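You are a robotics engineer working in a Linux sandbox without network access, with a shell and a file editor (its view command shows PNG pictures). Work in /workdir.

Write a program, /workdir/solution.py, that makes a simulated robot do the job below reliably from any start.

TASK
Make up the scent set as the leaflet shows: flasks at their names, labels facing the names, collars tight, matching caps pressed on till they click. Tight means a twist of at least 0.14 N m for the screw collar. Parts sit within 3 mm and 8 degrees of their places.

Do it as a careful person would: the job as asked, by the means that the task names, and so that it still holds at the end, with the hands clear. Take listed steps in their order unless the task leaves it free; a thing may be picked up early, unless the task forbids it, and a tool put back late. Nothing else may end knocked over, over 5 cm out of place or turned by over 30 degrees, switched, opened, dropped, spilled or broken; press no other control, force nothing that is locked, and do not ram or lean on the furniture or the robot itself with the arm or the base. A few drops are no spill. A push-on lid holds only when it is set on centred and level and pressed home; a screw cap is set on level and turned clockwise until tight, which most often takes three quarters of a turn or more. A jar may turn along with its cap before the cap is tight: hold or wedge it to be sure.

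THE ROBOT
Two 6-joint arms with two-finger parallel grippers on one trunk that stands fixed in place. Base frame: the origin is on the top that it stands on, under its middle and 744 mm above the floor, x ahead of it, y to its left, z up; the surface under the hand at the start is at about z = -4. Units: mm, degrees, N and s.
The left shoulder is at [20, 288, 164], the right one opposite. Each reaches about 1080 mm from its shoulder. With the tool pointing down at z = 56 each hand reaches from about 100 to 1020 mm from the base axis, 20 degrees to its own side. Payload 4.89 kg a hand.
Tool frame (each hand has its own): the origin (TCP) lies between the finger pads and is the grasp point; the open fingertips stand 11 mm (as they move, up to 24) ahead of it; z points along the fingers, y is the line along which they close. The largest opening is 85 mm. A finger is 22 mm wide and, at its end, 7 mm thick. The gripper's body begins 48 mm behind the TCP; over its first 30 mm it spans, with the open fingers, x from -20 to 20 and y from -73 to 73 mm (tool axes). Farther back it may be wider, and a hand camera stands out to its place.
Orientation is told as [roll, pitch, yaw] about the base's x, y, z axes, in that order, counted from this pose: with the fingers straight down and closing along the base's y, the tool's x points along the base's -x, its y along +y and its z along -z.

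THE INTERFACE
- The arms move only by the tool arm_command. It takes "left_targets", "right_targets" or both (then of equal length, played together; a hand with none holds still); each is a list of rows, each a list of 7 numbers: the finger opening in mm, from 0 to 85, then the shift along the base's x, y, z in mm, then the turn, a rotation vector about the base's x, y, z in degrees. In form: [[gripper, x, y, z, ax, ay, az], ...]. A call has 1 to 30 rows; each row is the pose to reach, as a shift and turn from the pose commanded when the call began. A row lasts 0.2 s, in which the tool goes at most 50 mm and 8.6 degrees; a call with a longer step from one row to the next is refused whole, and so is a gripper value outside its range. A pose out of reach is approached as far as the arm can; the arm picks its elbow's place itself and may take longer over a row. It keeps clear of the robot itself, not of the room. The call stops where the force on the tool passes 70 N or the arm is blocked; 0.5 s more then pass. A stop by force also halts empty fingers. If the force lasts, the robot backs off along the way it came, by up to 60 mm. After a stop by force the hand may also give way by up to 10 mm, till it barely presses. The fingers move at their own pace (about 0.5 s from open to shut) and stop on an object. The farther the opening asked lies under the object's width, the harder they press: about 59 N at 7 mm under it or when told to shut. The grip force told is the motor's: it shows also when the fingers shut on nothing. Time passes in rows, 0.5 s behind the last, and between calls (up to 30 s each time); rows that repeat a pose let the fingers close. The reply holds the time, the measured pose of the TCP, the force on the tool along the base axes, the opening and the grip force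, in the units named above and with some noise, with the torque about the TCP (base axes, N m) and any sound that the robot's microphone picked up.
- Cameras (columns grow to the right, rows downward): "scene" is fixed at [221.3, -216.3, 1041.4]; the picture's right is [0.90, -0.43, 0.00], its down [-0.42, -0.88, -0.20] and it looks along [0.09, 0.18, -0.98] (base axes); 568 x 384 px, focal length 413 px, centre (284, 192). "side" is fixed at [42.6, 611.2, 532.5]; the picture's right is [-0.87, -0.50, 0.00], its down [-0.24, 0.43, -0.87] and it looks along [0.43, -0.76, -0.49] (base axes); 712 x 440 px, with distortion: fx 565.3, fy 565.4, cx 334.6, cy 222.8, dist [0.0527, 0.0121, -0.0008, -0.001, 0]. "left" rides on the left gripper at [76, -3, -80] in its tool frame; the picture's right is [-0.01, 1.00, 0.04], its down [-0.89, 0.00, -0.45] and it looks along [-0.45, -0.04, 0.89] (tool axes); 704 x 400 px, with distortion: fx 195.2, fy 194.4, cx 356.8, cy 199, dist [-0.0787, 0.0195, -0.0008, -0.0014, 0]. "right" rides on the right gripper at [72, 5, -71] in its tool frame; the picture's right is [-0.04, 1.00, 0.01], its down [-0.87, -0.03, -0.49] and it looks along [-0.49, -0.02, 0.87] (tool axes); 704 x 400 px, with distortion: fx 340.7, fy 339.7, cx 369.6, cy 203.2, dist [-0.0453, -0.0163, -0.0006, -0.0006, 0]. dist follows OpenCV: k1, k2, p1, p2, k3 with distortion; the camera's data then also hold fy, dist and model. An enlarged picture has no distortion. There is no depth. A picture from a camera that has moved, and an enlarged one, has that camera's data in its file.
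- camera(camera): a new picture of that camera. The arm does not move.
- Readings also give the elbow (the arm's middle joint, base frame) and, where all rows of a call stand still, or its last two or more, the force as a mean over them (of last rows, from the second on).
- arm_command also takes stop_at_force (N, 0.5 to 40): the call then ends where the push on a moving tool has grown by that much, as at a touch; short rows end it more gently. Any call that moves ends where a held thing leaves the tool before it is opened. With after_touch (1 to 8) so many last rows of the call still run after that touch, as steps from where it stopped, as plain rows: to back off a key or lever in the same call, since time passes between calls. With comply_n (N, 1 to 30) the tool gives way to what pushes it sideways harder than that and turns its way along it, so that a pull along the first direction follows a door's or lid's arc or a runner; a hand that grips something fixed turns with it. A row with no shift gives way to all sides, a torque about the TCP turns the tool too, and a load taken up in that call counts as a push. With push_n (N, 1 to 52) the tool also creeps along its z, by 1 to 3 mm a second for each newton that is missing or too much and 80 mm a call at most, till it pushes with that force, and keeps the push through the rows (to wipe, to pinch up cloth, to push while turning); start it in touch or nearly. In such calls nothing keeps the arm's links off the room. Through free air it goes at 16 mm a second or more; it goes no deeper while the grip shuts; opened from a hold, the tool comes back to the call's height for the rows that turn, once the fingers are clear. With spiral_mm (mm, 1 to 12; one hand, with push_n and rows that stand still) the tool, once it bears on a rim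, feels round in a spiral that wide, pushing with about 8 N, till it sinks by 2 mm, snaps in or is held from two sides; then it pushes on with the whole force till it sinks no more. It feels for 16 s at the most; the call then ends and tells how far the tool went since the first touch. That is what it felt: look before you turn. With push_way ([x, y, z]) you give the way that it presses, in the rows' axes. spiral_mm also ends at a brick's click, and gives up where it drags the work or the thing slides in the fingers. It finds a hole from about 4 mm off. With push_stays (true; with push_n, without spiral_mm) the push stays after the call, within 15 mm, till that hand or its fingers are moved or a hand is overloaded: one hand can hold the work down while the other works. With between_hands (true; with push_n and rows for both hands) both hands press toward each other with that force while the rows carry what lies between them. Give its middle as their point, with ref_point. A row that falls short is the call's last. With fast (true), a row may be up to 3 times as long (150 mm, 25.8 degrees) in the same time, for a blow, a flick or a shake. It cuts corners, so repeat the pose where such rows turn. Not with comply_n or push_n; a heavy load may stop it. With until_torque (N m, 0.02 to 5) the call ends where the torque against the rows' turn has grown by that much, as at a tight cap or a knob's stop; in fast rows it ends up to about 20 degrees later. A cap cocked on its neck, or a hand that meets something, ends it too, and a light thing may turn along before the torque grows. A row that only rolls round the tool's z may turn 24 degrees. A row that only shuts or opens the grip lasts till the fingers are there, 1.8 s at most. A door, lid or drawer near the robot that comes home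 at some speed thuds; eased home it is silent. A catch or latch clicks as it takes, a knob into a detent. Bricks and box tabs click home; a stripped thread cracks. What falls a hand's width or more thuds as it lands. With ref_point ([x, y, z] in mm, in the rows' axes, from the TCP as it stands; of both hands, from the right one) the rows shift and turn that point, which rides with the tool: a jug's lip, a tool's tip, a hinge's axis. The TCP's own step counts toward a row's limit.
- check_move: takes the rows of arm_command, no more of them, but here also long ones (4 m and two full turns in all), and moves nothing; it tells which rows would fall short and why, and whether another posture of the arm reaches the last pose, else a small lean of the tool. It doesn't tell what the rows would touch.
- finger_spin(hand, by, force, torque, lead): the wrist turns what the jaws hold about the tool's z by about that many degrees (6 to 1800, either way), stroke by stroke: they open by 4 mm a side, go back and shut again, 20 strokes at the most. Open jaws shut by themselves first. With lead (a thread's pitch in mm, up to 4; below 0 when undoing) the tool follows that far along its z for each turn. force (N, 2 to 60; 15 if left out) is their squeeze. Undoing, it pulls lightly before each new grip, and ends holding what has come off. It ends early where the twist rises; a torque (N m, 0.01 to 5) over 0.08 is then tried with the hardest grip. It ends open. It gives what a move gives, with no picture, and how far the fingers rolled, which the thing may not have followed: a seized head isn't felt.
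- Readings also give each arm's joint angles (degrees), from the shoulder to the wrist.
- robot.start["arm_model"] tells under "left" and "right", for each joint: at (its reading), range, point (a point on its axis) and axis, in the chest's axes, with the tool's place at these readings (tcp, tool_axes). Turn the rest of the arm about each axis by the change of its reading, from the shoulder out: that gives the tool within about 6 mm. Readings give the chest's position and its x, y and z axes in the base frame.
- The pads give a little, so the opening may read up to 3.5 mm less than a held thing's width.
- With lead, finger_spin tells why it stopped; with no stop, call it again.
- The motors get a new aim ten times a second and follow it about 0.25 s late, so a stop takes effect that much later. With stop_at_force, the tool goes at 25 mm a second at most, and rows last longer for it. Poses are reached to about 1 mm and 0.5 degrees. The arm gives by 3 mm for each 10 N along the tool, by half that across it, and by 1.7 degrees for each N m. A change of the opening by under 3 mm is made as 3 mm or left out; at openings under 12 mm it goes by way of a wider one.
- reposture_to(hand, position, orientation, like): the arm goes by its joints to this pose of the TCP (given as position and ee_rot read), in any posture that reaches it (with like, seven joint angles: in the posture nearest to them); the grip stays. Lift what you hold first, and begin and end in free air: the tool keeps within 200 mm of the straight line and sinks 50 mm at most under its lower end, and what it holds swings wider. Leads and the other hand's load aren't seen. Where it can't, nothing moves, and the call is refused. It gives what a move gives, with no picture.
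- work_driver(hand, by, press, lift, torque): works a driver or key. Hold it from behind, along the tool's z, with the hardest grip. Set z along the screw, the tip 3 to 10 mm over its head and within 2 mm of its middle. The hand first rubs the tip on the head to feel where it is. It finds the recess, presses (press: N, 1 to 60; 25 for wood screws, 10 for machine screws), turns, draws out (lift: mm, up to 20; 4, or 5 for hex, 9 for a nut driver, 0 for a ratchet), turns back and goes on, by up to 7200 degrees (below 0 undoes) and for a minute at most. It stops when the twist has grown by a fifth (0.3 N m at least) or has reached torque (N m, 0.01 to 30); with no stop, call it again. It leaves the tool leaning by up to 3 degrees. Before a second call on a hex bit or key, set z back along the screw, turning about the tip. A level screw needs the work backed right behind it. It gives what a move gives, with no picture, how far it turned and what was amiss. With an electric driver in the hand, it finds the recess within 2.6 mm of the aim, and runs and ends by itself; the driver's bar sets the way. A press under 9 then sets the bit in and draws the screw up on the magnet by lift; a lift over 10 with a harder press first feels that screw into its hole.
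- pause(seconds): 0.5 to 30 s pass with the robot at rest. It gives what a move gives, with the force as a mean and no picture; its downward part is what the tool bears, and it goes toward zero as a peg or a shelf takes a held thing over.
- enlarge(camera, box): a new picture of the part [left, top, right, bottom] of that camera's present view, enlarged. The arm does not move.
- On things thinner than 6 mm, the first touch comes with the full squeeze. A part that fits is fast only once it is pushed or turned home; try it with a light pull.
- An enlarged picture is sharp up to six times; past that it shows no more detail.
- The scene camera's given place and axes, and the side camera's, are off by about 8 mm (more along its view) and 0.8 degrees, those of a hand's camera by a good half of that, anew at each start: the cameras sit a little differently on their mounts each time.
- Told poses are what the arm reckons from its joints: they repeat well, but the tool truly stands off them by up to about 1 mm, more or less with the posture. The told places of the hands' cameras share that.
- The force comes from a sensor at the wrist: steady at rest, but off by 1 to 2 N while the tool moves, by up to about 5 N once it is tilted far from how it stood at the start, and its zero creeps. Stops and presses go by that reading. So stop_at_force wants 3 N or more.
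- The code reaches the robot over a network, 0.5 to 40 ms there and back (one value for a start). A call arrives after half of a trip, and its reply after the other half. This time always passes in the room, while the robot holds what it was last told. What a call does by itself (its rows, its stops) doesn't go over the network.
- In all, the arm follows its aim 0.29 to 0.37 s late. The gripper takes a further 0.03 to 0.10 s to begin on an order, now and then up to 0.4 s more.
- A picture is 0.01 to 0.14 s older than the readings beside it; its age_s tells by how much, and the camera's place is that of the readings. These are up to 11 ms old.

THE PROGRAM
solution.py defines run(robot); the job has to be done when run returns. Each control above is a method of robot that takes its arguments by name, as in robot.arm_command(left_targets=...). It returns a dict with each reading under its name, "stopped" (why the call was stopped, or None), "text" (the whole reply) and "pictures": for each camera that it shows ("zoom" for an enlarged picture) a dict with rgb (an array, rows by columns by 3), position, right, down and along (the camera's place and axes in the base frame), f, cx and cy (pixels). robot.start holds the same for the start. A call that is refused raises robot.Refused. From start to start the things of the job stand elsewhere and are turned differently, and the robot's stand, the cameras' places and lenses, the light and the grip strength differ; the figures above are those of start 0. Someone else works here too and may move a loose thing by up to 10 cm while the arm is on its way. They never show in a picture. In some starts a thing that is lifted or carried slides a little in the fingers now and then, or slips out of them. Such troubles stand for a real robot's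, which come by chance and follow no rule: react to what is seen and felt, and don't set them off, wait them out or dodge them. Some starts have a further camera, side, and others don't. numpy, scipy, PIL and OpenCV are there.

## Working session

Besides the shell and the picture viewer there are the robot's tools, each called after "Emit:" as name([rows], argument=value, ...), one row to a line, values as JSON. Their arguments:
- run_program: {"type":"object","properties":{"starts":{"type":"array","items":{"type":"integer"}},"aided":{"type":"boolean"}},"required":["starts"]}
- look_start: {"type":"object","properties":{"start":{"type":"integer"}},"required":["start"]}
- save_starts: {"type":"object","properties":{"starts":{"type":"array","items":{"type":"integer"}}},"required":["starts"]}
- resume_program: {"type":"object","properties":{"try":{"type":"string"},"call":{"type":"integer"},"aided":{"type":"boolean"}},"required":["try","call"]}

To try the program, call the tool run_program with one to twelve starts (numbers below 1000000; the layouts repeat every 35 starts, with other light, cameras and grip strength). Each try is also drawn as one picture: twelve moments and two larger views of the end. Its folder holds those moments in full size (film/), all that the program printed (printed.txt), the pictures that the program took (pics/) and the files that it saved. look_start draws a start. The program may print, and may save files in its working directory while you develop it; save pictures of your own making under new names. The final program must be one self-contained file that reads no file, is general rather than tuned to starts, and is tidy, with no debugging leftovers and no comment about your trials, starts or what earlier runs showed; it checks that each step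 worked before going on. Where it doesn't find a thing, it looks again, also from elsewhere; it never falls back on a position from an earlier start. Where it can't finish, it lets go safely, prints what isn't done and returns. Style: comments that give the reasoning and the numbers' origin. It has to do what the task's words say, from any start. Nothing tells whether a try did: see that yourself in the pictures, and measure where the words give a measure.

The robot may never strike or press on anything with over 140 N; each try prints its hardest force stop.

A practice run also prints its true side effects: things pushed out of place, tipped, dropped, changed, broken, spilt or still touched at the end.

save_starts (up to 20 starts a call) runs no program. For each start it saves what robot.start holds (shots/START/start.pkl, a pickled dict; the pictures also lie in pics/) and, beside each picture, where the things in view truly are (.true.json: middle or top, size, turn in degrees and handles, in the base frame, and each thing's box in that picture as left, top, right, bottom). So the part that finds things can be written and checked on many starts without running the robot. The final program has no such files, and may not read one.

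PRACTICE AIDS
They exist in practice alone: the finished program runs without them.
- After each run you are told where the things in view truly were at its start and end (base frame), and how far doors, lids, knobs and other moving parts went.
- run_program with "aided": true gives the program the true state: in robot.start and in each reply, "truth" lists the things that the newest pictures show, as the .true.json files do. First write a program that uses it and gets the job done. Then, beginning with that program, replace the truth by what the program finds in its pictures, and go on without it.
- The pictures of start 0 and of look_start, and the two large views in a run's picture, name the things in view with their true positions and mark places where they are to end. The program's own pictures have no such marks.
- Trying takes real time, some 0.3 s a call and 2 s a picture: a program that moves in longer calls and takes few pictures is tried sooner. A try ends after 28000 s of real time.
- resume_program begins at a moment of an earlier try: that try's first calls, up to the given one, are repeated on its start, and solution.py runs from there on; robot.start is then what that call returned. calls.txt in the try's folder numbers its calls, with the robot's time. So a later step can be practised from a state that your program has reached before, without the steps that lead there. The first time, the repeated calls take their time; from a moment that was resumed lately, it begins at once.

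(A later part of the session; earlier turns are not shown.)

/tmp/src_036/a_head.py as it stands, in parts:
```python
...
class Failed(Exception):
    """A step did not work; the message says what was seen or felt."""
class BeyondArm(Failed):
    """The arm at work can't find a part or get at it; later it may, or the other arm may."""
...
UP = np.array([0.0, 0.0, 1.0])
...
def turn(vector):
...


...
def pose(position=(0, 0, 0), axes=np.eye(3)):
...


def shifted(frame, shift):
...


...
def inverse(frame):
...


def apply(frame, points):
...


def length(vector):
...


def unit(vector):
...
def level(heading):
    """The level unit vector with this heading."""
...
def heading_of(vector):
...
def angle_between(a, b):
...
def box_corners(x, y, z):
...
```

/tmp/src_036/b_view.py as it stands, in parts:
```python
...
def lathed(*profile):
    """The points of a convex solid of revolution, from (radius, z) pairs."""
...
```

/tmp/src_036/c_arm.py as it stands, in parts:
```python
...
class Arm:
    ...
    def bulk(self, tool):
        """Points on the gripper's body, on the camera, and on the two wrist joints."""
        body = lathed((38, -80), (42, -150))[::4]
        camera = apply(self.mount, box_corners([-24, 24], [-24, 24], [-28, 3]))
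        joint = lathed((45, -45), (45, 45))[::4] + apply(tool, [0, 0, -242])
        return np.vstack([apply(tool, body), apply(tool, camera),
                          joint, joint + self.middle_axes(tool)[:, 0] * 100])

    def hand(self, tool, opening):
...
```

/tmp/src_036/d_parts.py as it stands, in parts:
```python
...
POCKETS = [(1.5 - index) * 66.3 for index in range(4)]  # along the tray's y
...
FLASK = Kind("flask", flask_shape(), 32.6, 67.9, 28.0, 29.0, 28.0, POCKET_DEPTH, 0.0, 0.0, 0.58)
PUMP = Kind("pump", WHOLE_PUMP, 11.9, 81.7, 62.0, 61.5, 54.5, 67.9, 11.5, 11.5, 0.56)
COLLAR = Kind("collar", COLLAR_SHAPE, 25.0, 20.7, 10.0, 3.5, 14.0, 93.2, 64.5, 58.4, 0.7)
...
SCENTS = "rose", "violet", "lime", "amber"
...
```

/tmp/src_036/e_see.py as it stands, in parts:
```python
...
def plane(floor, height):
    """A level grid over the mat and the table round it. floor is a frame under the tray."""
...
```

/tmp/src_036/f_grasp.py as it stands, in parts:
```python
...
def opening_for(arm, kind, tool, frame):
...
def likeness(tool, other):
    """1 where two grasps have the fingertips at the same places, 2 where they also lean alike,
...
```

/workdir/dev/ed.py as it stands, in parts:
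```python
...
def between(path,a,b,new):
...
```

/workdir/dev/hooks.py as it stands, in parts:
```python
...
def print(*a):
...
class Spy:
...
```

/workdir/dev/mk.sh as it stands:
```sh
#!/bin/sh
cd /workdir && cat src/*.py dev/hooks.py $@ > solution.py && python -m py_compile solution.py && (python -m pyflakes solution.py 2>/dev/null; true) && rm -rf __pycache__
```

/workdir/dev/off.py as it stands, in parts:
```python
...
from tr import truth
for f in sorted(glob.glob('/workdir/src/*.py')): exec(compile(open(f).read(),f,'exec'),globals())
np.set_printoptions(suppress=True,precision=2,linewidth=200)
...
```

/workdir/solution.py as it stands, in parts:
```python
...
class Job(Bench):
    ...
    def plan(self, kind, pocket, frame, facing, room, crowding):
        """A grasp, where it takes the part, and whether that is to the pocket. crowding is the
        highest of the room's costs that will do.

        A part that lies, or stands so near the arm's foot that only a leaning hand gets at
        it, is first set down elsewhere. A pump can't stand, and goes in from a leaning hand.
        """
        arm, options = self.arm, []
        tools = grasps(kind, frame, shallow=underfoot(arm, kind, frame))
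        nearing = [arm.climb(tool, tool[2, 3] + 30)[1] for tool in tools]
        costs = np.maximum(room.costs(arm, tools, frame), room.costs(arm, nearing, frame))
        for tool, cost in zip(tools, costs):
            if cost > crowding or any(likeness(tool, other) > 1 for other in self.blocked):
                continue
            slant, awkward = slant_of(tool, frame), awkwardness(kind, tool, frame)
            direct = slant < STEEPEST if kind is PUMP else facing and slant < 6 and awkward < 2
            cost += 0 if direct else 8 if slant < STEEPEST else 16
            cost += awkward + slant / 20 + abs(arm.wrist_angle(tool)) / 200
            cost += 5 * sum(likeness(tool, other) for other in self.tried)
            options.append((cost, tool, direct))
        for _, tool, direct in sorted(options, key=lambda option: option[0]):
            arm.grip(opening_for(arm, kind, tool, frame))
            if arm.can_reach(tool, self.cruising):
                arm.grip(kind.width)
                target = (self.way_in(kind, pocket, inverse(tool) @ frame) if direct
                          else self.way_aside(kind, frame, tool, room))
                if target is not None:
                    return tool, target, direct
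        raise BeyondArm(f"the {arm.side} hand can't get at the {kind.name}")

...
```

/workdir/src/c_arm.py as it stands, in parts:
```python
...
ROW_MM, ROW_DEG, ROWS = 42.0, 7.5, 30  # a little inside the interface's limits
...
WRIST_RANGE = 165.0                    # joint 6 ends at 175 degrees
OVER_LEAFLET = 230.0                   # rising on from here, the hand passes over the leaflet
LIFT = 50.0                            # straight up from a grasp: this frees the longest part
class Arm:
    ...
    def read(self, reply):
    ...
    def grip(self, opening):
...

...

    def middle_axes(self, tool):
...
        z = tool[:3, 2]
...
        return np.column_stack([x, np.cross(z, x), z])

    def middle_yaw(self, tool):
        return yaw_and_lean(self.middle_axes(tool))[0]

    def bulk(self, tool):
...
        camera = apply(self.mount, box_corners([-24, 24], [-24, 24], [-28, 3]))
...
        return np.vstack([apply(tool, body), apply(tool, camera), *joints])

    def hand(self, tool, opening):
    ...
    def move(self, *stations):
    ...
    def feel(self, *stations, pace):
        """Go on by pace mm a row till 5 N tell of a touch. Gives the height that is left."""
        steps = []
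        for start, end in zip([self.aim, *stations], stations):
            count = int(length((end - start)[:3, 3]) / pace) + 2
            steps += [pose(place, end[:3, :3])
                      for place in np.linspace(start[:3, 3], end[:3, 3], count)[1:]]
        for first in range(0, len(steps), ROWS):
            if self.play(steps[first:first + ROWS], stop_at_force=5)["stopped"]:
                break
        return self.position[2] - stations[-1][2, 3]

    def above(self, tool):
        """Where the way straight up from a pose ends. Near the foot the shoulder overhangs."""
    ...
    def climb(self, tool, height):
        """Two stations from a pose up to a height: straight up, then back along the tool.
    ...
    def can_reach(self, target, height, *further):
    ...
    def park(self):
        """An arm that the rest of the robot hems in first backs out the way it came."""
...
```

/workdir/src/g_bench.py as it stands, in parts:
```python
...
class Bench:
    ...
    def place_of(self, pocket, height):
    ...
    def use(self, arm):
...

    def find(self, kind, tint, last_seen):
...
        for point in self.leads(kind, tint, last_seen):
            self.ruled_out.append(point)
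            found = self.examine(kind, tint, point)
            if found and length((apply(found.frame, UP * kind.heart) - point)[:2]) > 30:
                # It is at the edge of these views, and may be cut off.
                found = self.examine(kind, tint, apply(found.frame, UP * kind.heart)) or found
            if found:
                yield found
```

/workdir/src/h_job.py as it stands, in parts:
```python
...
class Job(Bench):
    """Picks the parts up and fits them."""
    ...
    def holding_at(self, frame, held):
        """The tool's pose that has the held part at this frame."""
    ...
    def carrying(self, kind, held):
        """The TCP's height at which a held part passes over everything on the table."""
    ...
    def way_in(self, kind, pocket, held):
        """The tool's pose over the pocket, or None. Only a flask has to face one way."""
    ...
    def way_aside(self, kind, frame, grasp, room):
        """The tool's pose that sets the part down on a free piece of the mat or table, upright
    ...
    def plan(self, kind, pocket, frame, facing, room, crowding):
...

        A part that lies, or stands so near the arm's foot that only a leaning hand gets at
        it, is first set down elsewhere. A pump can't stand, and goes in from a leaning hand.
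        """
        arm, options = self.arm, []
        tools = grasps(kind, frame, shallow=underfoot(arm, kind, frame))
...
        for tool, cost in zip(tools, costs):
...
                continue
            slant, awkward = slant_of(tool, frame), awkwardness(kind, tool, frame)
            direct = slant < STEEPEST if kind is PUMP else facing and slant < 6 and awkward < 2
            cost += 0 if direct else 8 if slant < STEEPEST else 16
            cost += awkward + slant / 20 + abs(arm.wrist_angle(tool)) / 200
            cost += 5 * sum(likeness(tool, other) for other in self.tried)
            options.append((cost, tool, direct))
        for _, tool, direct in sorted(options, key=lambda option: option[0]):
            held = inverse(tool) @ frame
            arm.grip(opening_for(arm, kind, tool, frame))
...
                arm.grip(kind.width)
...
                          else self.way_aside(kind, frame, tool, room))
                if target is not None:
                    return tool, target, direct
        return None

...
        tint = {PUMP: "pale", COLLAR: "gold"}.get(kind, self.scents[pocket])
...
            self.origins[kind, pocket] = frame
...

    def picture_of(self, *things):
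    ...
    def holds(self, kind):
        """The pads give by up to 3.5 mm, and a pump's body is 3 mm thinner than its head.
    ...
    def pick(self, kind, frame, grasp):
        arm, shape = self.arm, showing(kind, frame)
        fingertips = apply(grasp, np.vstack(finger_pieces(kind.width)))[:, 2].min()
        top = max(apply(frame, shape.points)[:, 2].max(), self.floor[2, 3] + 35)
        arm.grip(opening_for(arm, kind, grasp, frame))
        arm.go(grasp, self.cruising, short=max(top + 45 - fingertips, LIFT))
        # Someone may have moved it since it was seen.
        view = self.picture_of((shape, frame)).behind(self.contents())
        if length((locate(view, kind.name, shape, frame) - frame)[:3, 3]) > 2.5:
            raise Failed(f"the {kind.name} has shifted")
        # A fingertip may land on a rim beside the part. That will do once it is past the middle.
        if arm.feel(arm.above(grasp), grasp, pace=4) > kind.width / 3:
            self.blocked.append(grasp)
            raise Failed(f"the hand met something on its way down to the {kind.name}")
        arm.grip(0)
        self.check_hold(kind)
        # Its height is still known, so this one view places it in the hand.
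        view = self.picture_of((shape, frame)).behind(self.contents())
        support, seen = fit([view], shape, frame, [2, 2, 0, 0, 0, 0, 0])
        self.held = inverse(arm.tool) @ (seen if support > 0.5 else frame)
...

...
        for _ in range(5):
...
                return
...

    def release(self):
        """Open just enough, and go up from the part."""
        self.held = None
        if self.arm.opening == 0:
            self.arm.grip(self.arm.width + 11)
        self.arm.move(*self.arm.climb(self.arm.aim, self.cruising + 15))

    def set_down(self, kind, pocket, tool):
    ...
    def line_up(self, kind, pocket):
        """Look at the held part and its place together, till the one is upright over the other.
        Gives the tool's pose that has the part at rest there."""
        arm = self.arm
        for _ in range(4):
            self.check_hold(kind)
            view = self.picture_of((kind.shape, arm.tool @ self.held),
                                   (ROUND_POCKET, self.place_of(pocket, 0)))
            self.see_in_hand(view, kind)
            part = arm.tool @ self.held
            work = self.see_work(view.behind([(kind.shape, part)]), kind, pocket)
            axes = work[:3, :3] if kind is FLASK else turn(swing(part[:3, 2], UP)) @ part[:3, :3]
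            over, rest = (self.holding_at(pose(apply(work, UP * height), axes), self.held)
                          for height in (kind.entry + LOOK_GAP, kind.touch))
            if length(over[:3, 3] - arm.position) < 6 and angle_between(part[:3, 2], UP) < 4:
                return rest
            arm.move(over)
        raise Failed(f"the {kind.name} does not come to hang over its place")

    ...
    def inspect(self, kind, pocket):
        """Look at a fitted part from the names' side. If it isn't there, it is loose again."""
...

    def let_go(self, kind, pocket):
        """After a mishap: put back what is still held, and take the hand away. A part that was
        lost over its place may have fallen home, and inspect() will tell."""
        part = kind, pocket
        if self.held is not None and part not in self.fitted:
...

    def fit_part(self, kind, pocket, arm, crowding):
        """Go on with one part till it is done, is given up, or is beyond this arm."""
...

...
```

```bash
cd /workdir && cp -r src /tmp/src_036 && cat dev/ed.py && python - <<'E'
import re
def sub(f,a,b):
    f='/workdir/src/'+f;s=open(f).read();assert s.count(a)==1,(f,a,s.count(a));open(f,'w').write(s.replace(a,b))
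sub('c_arm.py','''    def middle_axes(self, tool):
        """The tool's axes at this pose, but with joint 6 in the middle of its range.

        From the arm model: the wrist's centre lies 242 mm behind the TCP and 133 mm
        beside the arm's plane, and joint 6 reads zero when the tool's x lies in that plane.
        """
        wrist = (apply(tool, [0, 0, -242]) - self.foot)[:2]
        aside = np.degrees(np.arcsin(min(133 / length(wrist), 1)))
        across = level(heading_of(wrist) + self.mirror * aside + 90)
        z = tool[:3, 2]
        x = unit(np.cross(across, z))
        return np.column_stack([x, np.cross(z, x), z])
''','''    def across(self, tool):
        """The normal of the arm's plane, to the left, with the tool at this pose."""
        wrist = (apply(tool, WRIST) - self.foot)[:2]
        aside = np.degrees(np.arcsin(min(WRIST_ASIDE / length(wrist), 1)))
        return level(heading_of(wrist) + self.mirror * aside + 90)

    def middle_axes(self, tool):
        """The tool's axes at this pose, but with joint 6 in the middle of its range. By the arm
        model, that is where the tool's x lies in the arm's plane."""
        z = tool[:3, 2]
        x = unit(np.cross(self.across(tool), z))
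        return np.column_stack([x, np.cross(z, x), z])
''')
sub('c_arm.py','''WRIST_RANGE = 165.0                    # joint 6 ends at 175 degrees
''','''WRIST, WRIST_ASIDE = -242 * UP, 133.0  # its centre: in the tool's frame, and off the arm's plane
WRIST_RANGE = 165.0                    # joint 6 ends at 175 degrees
''')
sub('c_arm.py','''        """Points on the gripper's body, on the camera, and on the two wrist joints."""
        body = lathed((38, -80), (42, -150))[::4]
        camera = apply(self.mount, box_corners([-24, 24], [-24, 24], [-28, 3]))
        joint = lathed((45, -45), (45, 45))[::4] + apply(tool, [0, 0, -242])
        return np.vstack([apply(tool, body), apply(tool, camera),
                          joint, joint + self.middle_axes(tool)[:, 0] * 100])
''','''        """Points on the gripper's body, the camera, the two wrist joints and the forearm's end."""
        body = lathed((38, -80), (44, -105), (44, -128), (42, -150))[::4]
        camera = apply(self.mount, box_corners([-24, 24], [-24, 24], [-28, 3]))
        centres = np.cumsum([apply(tool, WRIST), self.middle_axes(tool)[:, 0] * 100,
                             self.across(tool) * self.mirror * WRIST_ASIDE], axis=0)
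        joints = [centre + lathed((size, -size), (size, size))[::4]
                  for centre, size in zip(centres, (45, 45, 70))]
        return np.vstack([apply(tool, body), apply(tool, camera), *joints])
''')
sub('g_bench.py','''    def find(self, kind, tint, last_seen):
''','''    def find(self, kind, tint, last_seen):
        """Yields such parts, one by one, as they are made out."""
''')
sub('g_bench.py','''            if found:
                return found
        raise BeyondArm(f"the {self.arm.side} arm finds no {kind.name}")
''','''            if found:
                yield found
''')
sub('h_job.py','''        """A grasp, where it takes the part, and whether that is to the pocket. crowding is the
        highest of the room's costs that will do.
''','''        """A grasp, where it takes the part, and whether that is to the pocket; or None.
        crowding is the highest of the room's costs that will do.
''')
sub('h_job.py','''        nearing = [arm.climb(tool, tool[2, 3] + 30)[1] for tool in tools]
        costs = np.maximum(room.costs(arm, tools, frame), room.costs(arm, nearing, frame))
        for tool, cost in zip(tools, costs):
            if cost > crowding or any(likeness(tool, other) > 1 for other in self.blocked):
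''','''        way_down = [[arm.climb(tool, tool[2, 3] + up)[1] for tool in tools] for up in (60, 30, 0)]
        costs = np.max([room.costs(arm, poses, frame) for poses in way_down], axis=0)
        for tool, cost in zip(tools, costs):
            if cost > crowding or any(likeness(tool, other) == 3 for other in self.blocked):
''')
sub('h_job.py','''            arm.grip(opening_for(arm, kind, tool, frame))
            if arm.can_reach(tool, self.cruising):
                arm.grip(kind.width)
                target = (self.way_in(kind, pocket, inverse(tool) @ frame) if direct
                          else self.way_aside(kind, frame, tool, room))
                if target is not None:
                    return tool, target, direct
        raise BeyondArm(f"the {arm.side} hand can't get at the {kind.name}")
''','''            held = inverse(tool) @ frame
            arm.grip(opening_for(arm, kind, tool, frame))
            if arm.can_reach(tool, self.cruising, *arm.climb(tool, self.carrying(kind, held))):
                arm.grip(kind.width)
                target = (self.way_in(kind, pocket, held) if direct
                          else self.way_aside(kind, frame, tool, room))
                if target is not None:
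                    return tool, target, direct
        return None

    def choose(self, kind, pocket, crowding):
        """The frame of a part for this pocket, and the plan for it. Any pump or collar will do."""
        tint = {PUMP: "pale", COLLAR: "gold"}.get(kind, self.scents[pocket])
        loose = sum((kind, other) not in self.fitted for other in range(len(POCKETS)))
        parts = self.find(kind, tint, self.origins.get((kind, pocket)))
        for frame, facing, room in itertools.islice(parts, 1 if tint in SCENTS else loose):
            self.origins[kind, pocket] = frame
            if plan := self.plan(kind, pocket, frame, facing, room, crowding):
                return frame, *plan
        raise BeyondArm(f"the {self.arm.side} hand finds no {kind.name} that it can get at")
''')
sub('h_job.py','''        self.held = inverse(arm.tool) @ (seen if support > 0.5 else frame)
''','''        self.held = inverse(arm.tool) @ (seen if support > 0.5 else frame)
        if angle_between(frame[:3, 2], UP) > 30:
            self.lift_free(kind)

    def lift_free(self, kind):
        """A fallen part may have an end under the rack's rail, and would lift the whole board by
        it (17 N). Where it is held down, draw it toward the tray and try again."""
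        arm, low = self.arm, shifted(self.arm.aim, UP * 4)
        for _ in range(5):
            arm.move(low)
            if arm.feel(arm.above(low), pace=5) < 2:
                return
            arm.move(low)
            low = shifted(low, self.tray[:3, 0] * -12)
        raise Failed(f"the {kind.name} is caught under something")
''')
sub('h_job.py','''        tint = {PUMP: "pale", COLLAR: "gold"}.get(kind, self.scents[pocket])
        for _ in range(4):
            frame, facing, room = self.find(kind, tint, self.origins.get((kind, pocket)))
            self.origins[kind, pocket] = frame
            grasp, target, direct = self.plan(kind, pocket, frame, facing, room, crowding)
''','''        for _ in range(4):
            frame, grasp, target, direct = self.choose(kind, pocket, crowding)
''')
E
grep -n -B2 -A6 "class Failed\|class BeyondArm" src/a_head.py; sed -n 1,32p src/a_head.py
```

```text
def sub(path,a,b):
    path='/workdir/'+path
    s=open(path).read();assert s.count(a)==1,(path,a,s.count(a));open(path,'w').write(s.replace(a,b))
def between(path,a,b,new):
    path='/workdir/'+path
    s=open(path).read();i=s.index(a);j=s.index(b,i) if b else len(s);open(path,'w').write(s[:i]+new+s[j:])
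16-
17-
18:class Failed(Exception):
19-    """A step did not work; the message says what was seen or felt."""
20-
21-
22:class BeyondArm(Failed):
23-    """The arm at work can't find a part or get at it; later it may, or the other arm may."""
24-
25-
26-# ---------------------------------------------------------------- geometry
27-
28-UP = np.array([0.0, 0.0, 1.0])
"""Make up the scent set: flasks into the tray, then pumps, collars and caps.

Units are mm, degrees and N. A pose is a 4 x 4 matrix in the base frame.
"""
import contextlib
import copy
import itertools
from collections import Counter, deque, namedtuple
from functools import cache, cached_property

import cv2
import numpy as np
from scipy import ndimage, signal
from scipy.spatial import ConvexHull, KDTree
from scipy.spatial.transform import Rotation


class Failed(Exception):
    """A step did not work; the message says what was seen or felt."""


class BeyondArm(Failed):
    """The arm at work can't find a part or get at it; later it may, or the other arm may."""


# ---------------------------------------------------------------- geometry

UP = np.array([0.0, 0.0, 1.0])
TOOL_DOWN = np.diag([-1.0, 1.0, -1.0])  # the tool's axes at roll, pitch, yaw = 0


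def turn(vector):
```

```bash
cd /workdir && python - <<'E'
exec(open('/workdir/dev/ed.py').read())
between('src/h_job.py','    def lift_free(','    def release(','''    def lift_free(self, kind):
        """A fallen part may have an end under the rack's rail, by which 17 N lift the whole
        board. Where the part is held down, draw it toward the tray and try again."""
        arm = self.arm
        lows = [shifted(arm.aim, UP * 4 - self.tray[:3, 0] * drawn) for drawn in range(0, 60, 12)]
        for last, low in zip([lows[0], *lows], lows):
            arm.move(last, low)
            if arm.feel(arm.above(low), pace=4) < 2:
                return
        arm.move(lows[-1])
        self.release()
        raise Failed(f"the {kind.name} is caught under something")

''')
between('src/h_job.py','    def let_go(','    def fit_part(','''    def put_back(self, kind, pocket):
        """Set the held part down where it came from, or failing that right under the hand."""
        arm, back = self.arm, self.holding_at(self.origins[kind, pocket], self.held)
        try:
            self.set_down(kind, pocket, back)
        except Failed:
            if self.held is not None and self.holds(kind):
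                arm.feel(shifted(arm.aim, (back - arm.aim)[:3, 3] * UP), pace=5)

    def let_go(self, kind, pocket):
        """After a mishap: put back what is still held, and take the hand away. A part that was
        lost over its place may have fallen home, and inspect() will tell."""
        if self.held is not None and (kind, pocket) not in self.fitted:
            if self.holds(kind):
                self.put_back(kind, pocket)
            elif length((self.arm.tool @ self.held - self.place_of(pocket, 0))[:2, 3]) < 30:
                self.fitted.append((kind, pocket))
        with contextlib.suppress(Failed):
            self.release()
        with contextlib.suppress(Failed):
            self.arm.park()

''')
E
cat > dev/x.py <<'E'

def run(robot):
    r=Spy(robot);j=Job(r);j.use(j.left);j.arm.opening=0;j.tray=pose([290,40,35],turn(UP*-6))
    def T():
        t=r.camera(camera='scene')['truth'];t=t['things'] if isinstance(t,dict) else t
        return [(x['name'][:8],[round(v) for v in x['centre']]) for x in t if 'centre' in x and ('pump' in x['name'] or 'flask' ==x['name'][-5:])]
    j.lift_free(FLASK);print(j.arm.position,T())
    j.arm.move(shifted(j.arm.aim,UP*120));print(j.arm.position,T())
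E
dev/mk.sh dev/x.py
```

```text
(no output)
```

Emit:
resume_program(try="036_start168", call=557, aided=true)

```text
start 168: the program ran to its end; ended at 592 s after 7 calls; force stops 0; side effects: sc lime is still touched; picture: runs/038_start168/film.png
truly, at the start (base frame, mm): rose flask middle [357.0, 313.0, 44.0], turned 165.0 degrees; spray pump middle [476.0, 318.0, 54.0], turned -96.0 degrees; violet flask middle [290.0, 236.0, 44.0], turned -116.0 degrees; spray pump middle [470.0, 269.0, 54.0], turned 39.0 degrees; lime flask middle [370.0, 227.0, 44.0], turned -61.0 degrees; spray pump middle [465.0, 221.0, 54.0], turned 97.0 degrees; amber flask middle [194.0, 307.0, 33.0], turned 78.0 degrees; spray pump middle [459.0, 172.0, 54.0], turned 129.0 degrees; screw collar middle [243.0, -141.0, 20.0], turned -96.0 degrees; pink flask cap middle [270.0, -225.0, 24.0], turned 90.0 degrees; screw collar middle [468.0, -55.0, 20.0], turned -174.0 degrees; purple flask cap middle [256.0, -270.0, 24.0], turned -81.0 degrees; screw collar middle [310.0, -149.0, 20.0], turned -96.0 degrees; green flask cap middle [350.0, -114.0, 24.0], turned -132.0 degrees; screw collar middle [382.0, -298.0, 20.0], turned -177.0 degrees; orange flask cap middle [400.0, -202.0, 24.0], turned 93.0 degrees
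truly, at the end (base frame, mm): rose flask middle [167.0, 155.0, 43.0], turned -115.0 degrees; spray pump middle [511.0, 302.0, 75.0], turned 167.0 degrees; violet flask middle [139.0, 95.0, 43.0], turned -115.0 degrees; spray pump middle [503.0, 257.0, 60.0], turned 38.0 degrees; lime flask middle [435.0, 226.0, 167.0], turned -108.0 degrees; spray pump middle [495.0, 208.0, 57.0], turned 96.0 degrees; amber flask middle [194.0, 307.0, 33.0], turned 78.0 degrees; spray pump middle [486.0, 159.0, 57.0], turned 132.0 degrees; screw collar middle [115.0, -112.0, 9.0], turned -101.0 degrees; pink flask cap middle [88.0, -197.0, 12.0], turned 77.0 degrees; screw collar middle [291.0, -70.0, 24.0], turned 175.0 degrees; purple flask cap middle [84.0, -241.0, 14.0], turned -97.0 degrees; screw collar middle [153.0, -128.0, 14.0], turned -148.0 degrees; green flask cap middle [188.0, -92.0, 16.0], turned -166.0 degrees; screw collar middle [122.0, -289.0, 14.0], turned 166.0 degrees; orange flask cap middle [194.0, -191.0, 26.0], turned 73.0 degrees
```

```bash
cd /workdir && cat runs/038_start168/log.txt | cut -c1-330; cat src/*.py > solution.py
```

```text
 590    4    > {'stop_at_force': 5} [411.9, 232.0, 55.5] F [-0.7, -1.5, -3.0] w 33.3 {'stopped': 'touch'}
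 590    5 [411.9 232.0  55.5] [('rose fla', [303, 138, 53]), ('spray pu', [476, 318, 54]), ('violet f', [295, 73, 53]), ('spray pu', [470, 269, 54]), ('lime fla', [434, 225, 44]), ('spray pu', [466, 223, 57]), ('amber fl', [194, 307, 33]), ('spray pu', [459, 172, 54])]
 592    7 [413.1 233.0 180.3] [('rose fla', [167, 155, 43]), ('spray pu', [511, 302, 75]), ('violet f', [139, 95, 43]), ('spray pu', [503, 257, 60]), ('lime fla', [435, 226, 167]), ('spray pu', [495, 208, 57]), ('amber fl', [194, 307, 33]), ('spray pu', [486, 159, 57])]
```

```bash
cd /workdir && python - <<'E'
exec(open('/workdir/dev/ed.py').read())
sub('src/h_job.py','if arm.feel(arm.above(low), pace=4) < 2:','if arm.feel(arm.above(low), pace=4) > -2:')
sub('src/c_arm.py','"""Go on by pace mm a row till 5 N tell of a touch. Gives the height that is left."""','"""Go on by pace mm a row till 5 N tell of a touch. Gives the height over the goal."""')
E
dev/mk.sh dev/x.py
```

```text
(no output)
```

Emit:
resume_program(try="036_start168", call=557, aided=true)

```text
start 168: the program ran to its end; ended at 600 s after 11 calls; force stops 0; side effects: sc lime is still touched; picture: runs/039_start168/film.png
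truly, at the start (base frame, mm): rose flask middle [357.0, 313.0, 44.0], turned 165.0 degrees; spray pump middle [476.0, 318.0, 54.0], turned -96.0 degrees; violet flask middle [290.0, 236.0, 44.0], turned -116.0 degrees; spray pump middle [470.0, 269.0, 54.0], turned 39.0 degrees; lime flask middle [370.0, 227.0, 44.0], turned -61.0 degrees; spray pump middle [465.0, 221.0, 54.0], turned 97.0 degrees; amber flask middle [194.0, 307.0, 33.0], turned 78.0 degrees; spray pump middle [459.0, 172.0, 54.0], turned 129.0 degrees; screw collar middle [243.0, -141.0, 20.0], turned -96.0 degrees; pink flask cap middle [270.0, -225.0, 24.0], turned 90.0 degrees; screw collar middle [468.0, -55.0, 20.0], turned -174.0 degrees; purple flask cap middle [256.0, -270.0, 24.0], turned -81.0 degrees; screw collar middle [310.0, -149.0, 20.0], turned -96.0 degrees; green flask cap middle [350.0, -114.0, 24.0], turned -132.0 degrees; screw collar middle [382.0, -298.0, 20.0], turned -177.0 degrees; orange flask cap middle [400.0, -202.0, 24.0], turned 93.0 degrees
truly, at the end (base frame, mm): rose flask middle [303.0, 138.0, 53.0], turned -96.0 degrees; spray pump middle [476.0, 318.0, 54.0], turned -96.0 degrees; violet flask middle [295.0, 73.0, 53.0], turned -97.0 degrees; spray pump middle [470.0, 269.0, 54.0], turned 39.0 degrees; lime flask middle [410.0, 228.0, 200.0], turned -108.0 degrees; spray pump middle [465.0, 220.0, 54.0], turned 101.0 degrees; amber flask middle [194.0, 307.0, 33.0], turned 78.0 degrees; spray pump middle [459.0, 172.0, 54.0], turned 129.0 degrees; screw collar middle [243.0, -141.0, 20.0], turned -96.0 degrees; pink flask cap middle [270.0, -225.0, 24.0], turned 90.0 degrees; screw collar middle [468.0, -55.0, 20.0], turned -174.0 degrees; purple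 flask cap middle [256.0, -270.0, 24.0], turned -81.0 degrees; screw collar middle [310.0, -149.0, 20.0], turned -96.0 degrees; green flask cap middle [350.0, -114.0, 24.0], turned -132.0 degrees; screw collar middle [382.0, -298.0, 20.0], turned -177.0 degrees; orange flask cap middle [400.0, -202.0, 24.0], turned 93.0 degrees
```

```bash
cd /workdir && cat runs/039_start168/log.txt | cut -c1-330; cat src/*.py > solution.py
```

```text
 590    4    > {'stop_at_force': 5} [411.9, 232.0, 55.5] F [-0.7, -1.5, -3.0] w 33.3 {'stopped': 'touch'}
 594    6    > {'stop_at_force': 5} [401.3, 234.8, 62.8] F [-0.5, 0.2, -3.3] w 33.3 {'stopped': 'touch'}
 598    9 [388.6 234.4  92.3] [('rose fla', [303, 138, 53]), ('spray pu', [476, 318, 54]), ('violet f', [295, 73, 53]), ('spray pu', [470, 269, 54]), ('lime fla', [410, 228, 81]), ('spray pu', [465, 220, 54]), ('amber fl', [194, 307, 33]), ('spray pu', [459, 172, 54])]
 599   11 [388.3 235.3 212.2] [('rose fla', [303, 138, 53]), ('spray pu', [476, 318, 54]), ('violet f', [295, 73, 53]), ('spray pu', [470, 269, 54]), ('lime fla', [410, 228, 200]), ('spray pu', [465, 220, 54]), ('amber fl', [194, 307, 33]), ('spray pu', [459, 172, 54])]
```

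```bash
cd /workdir && awk 'length>100' src/*.py; dev/mk.sh dev/drop2.py
```

```text
(no output)
```

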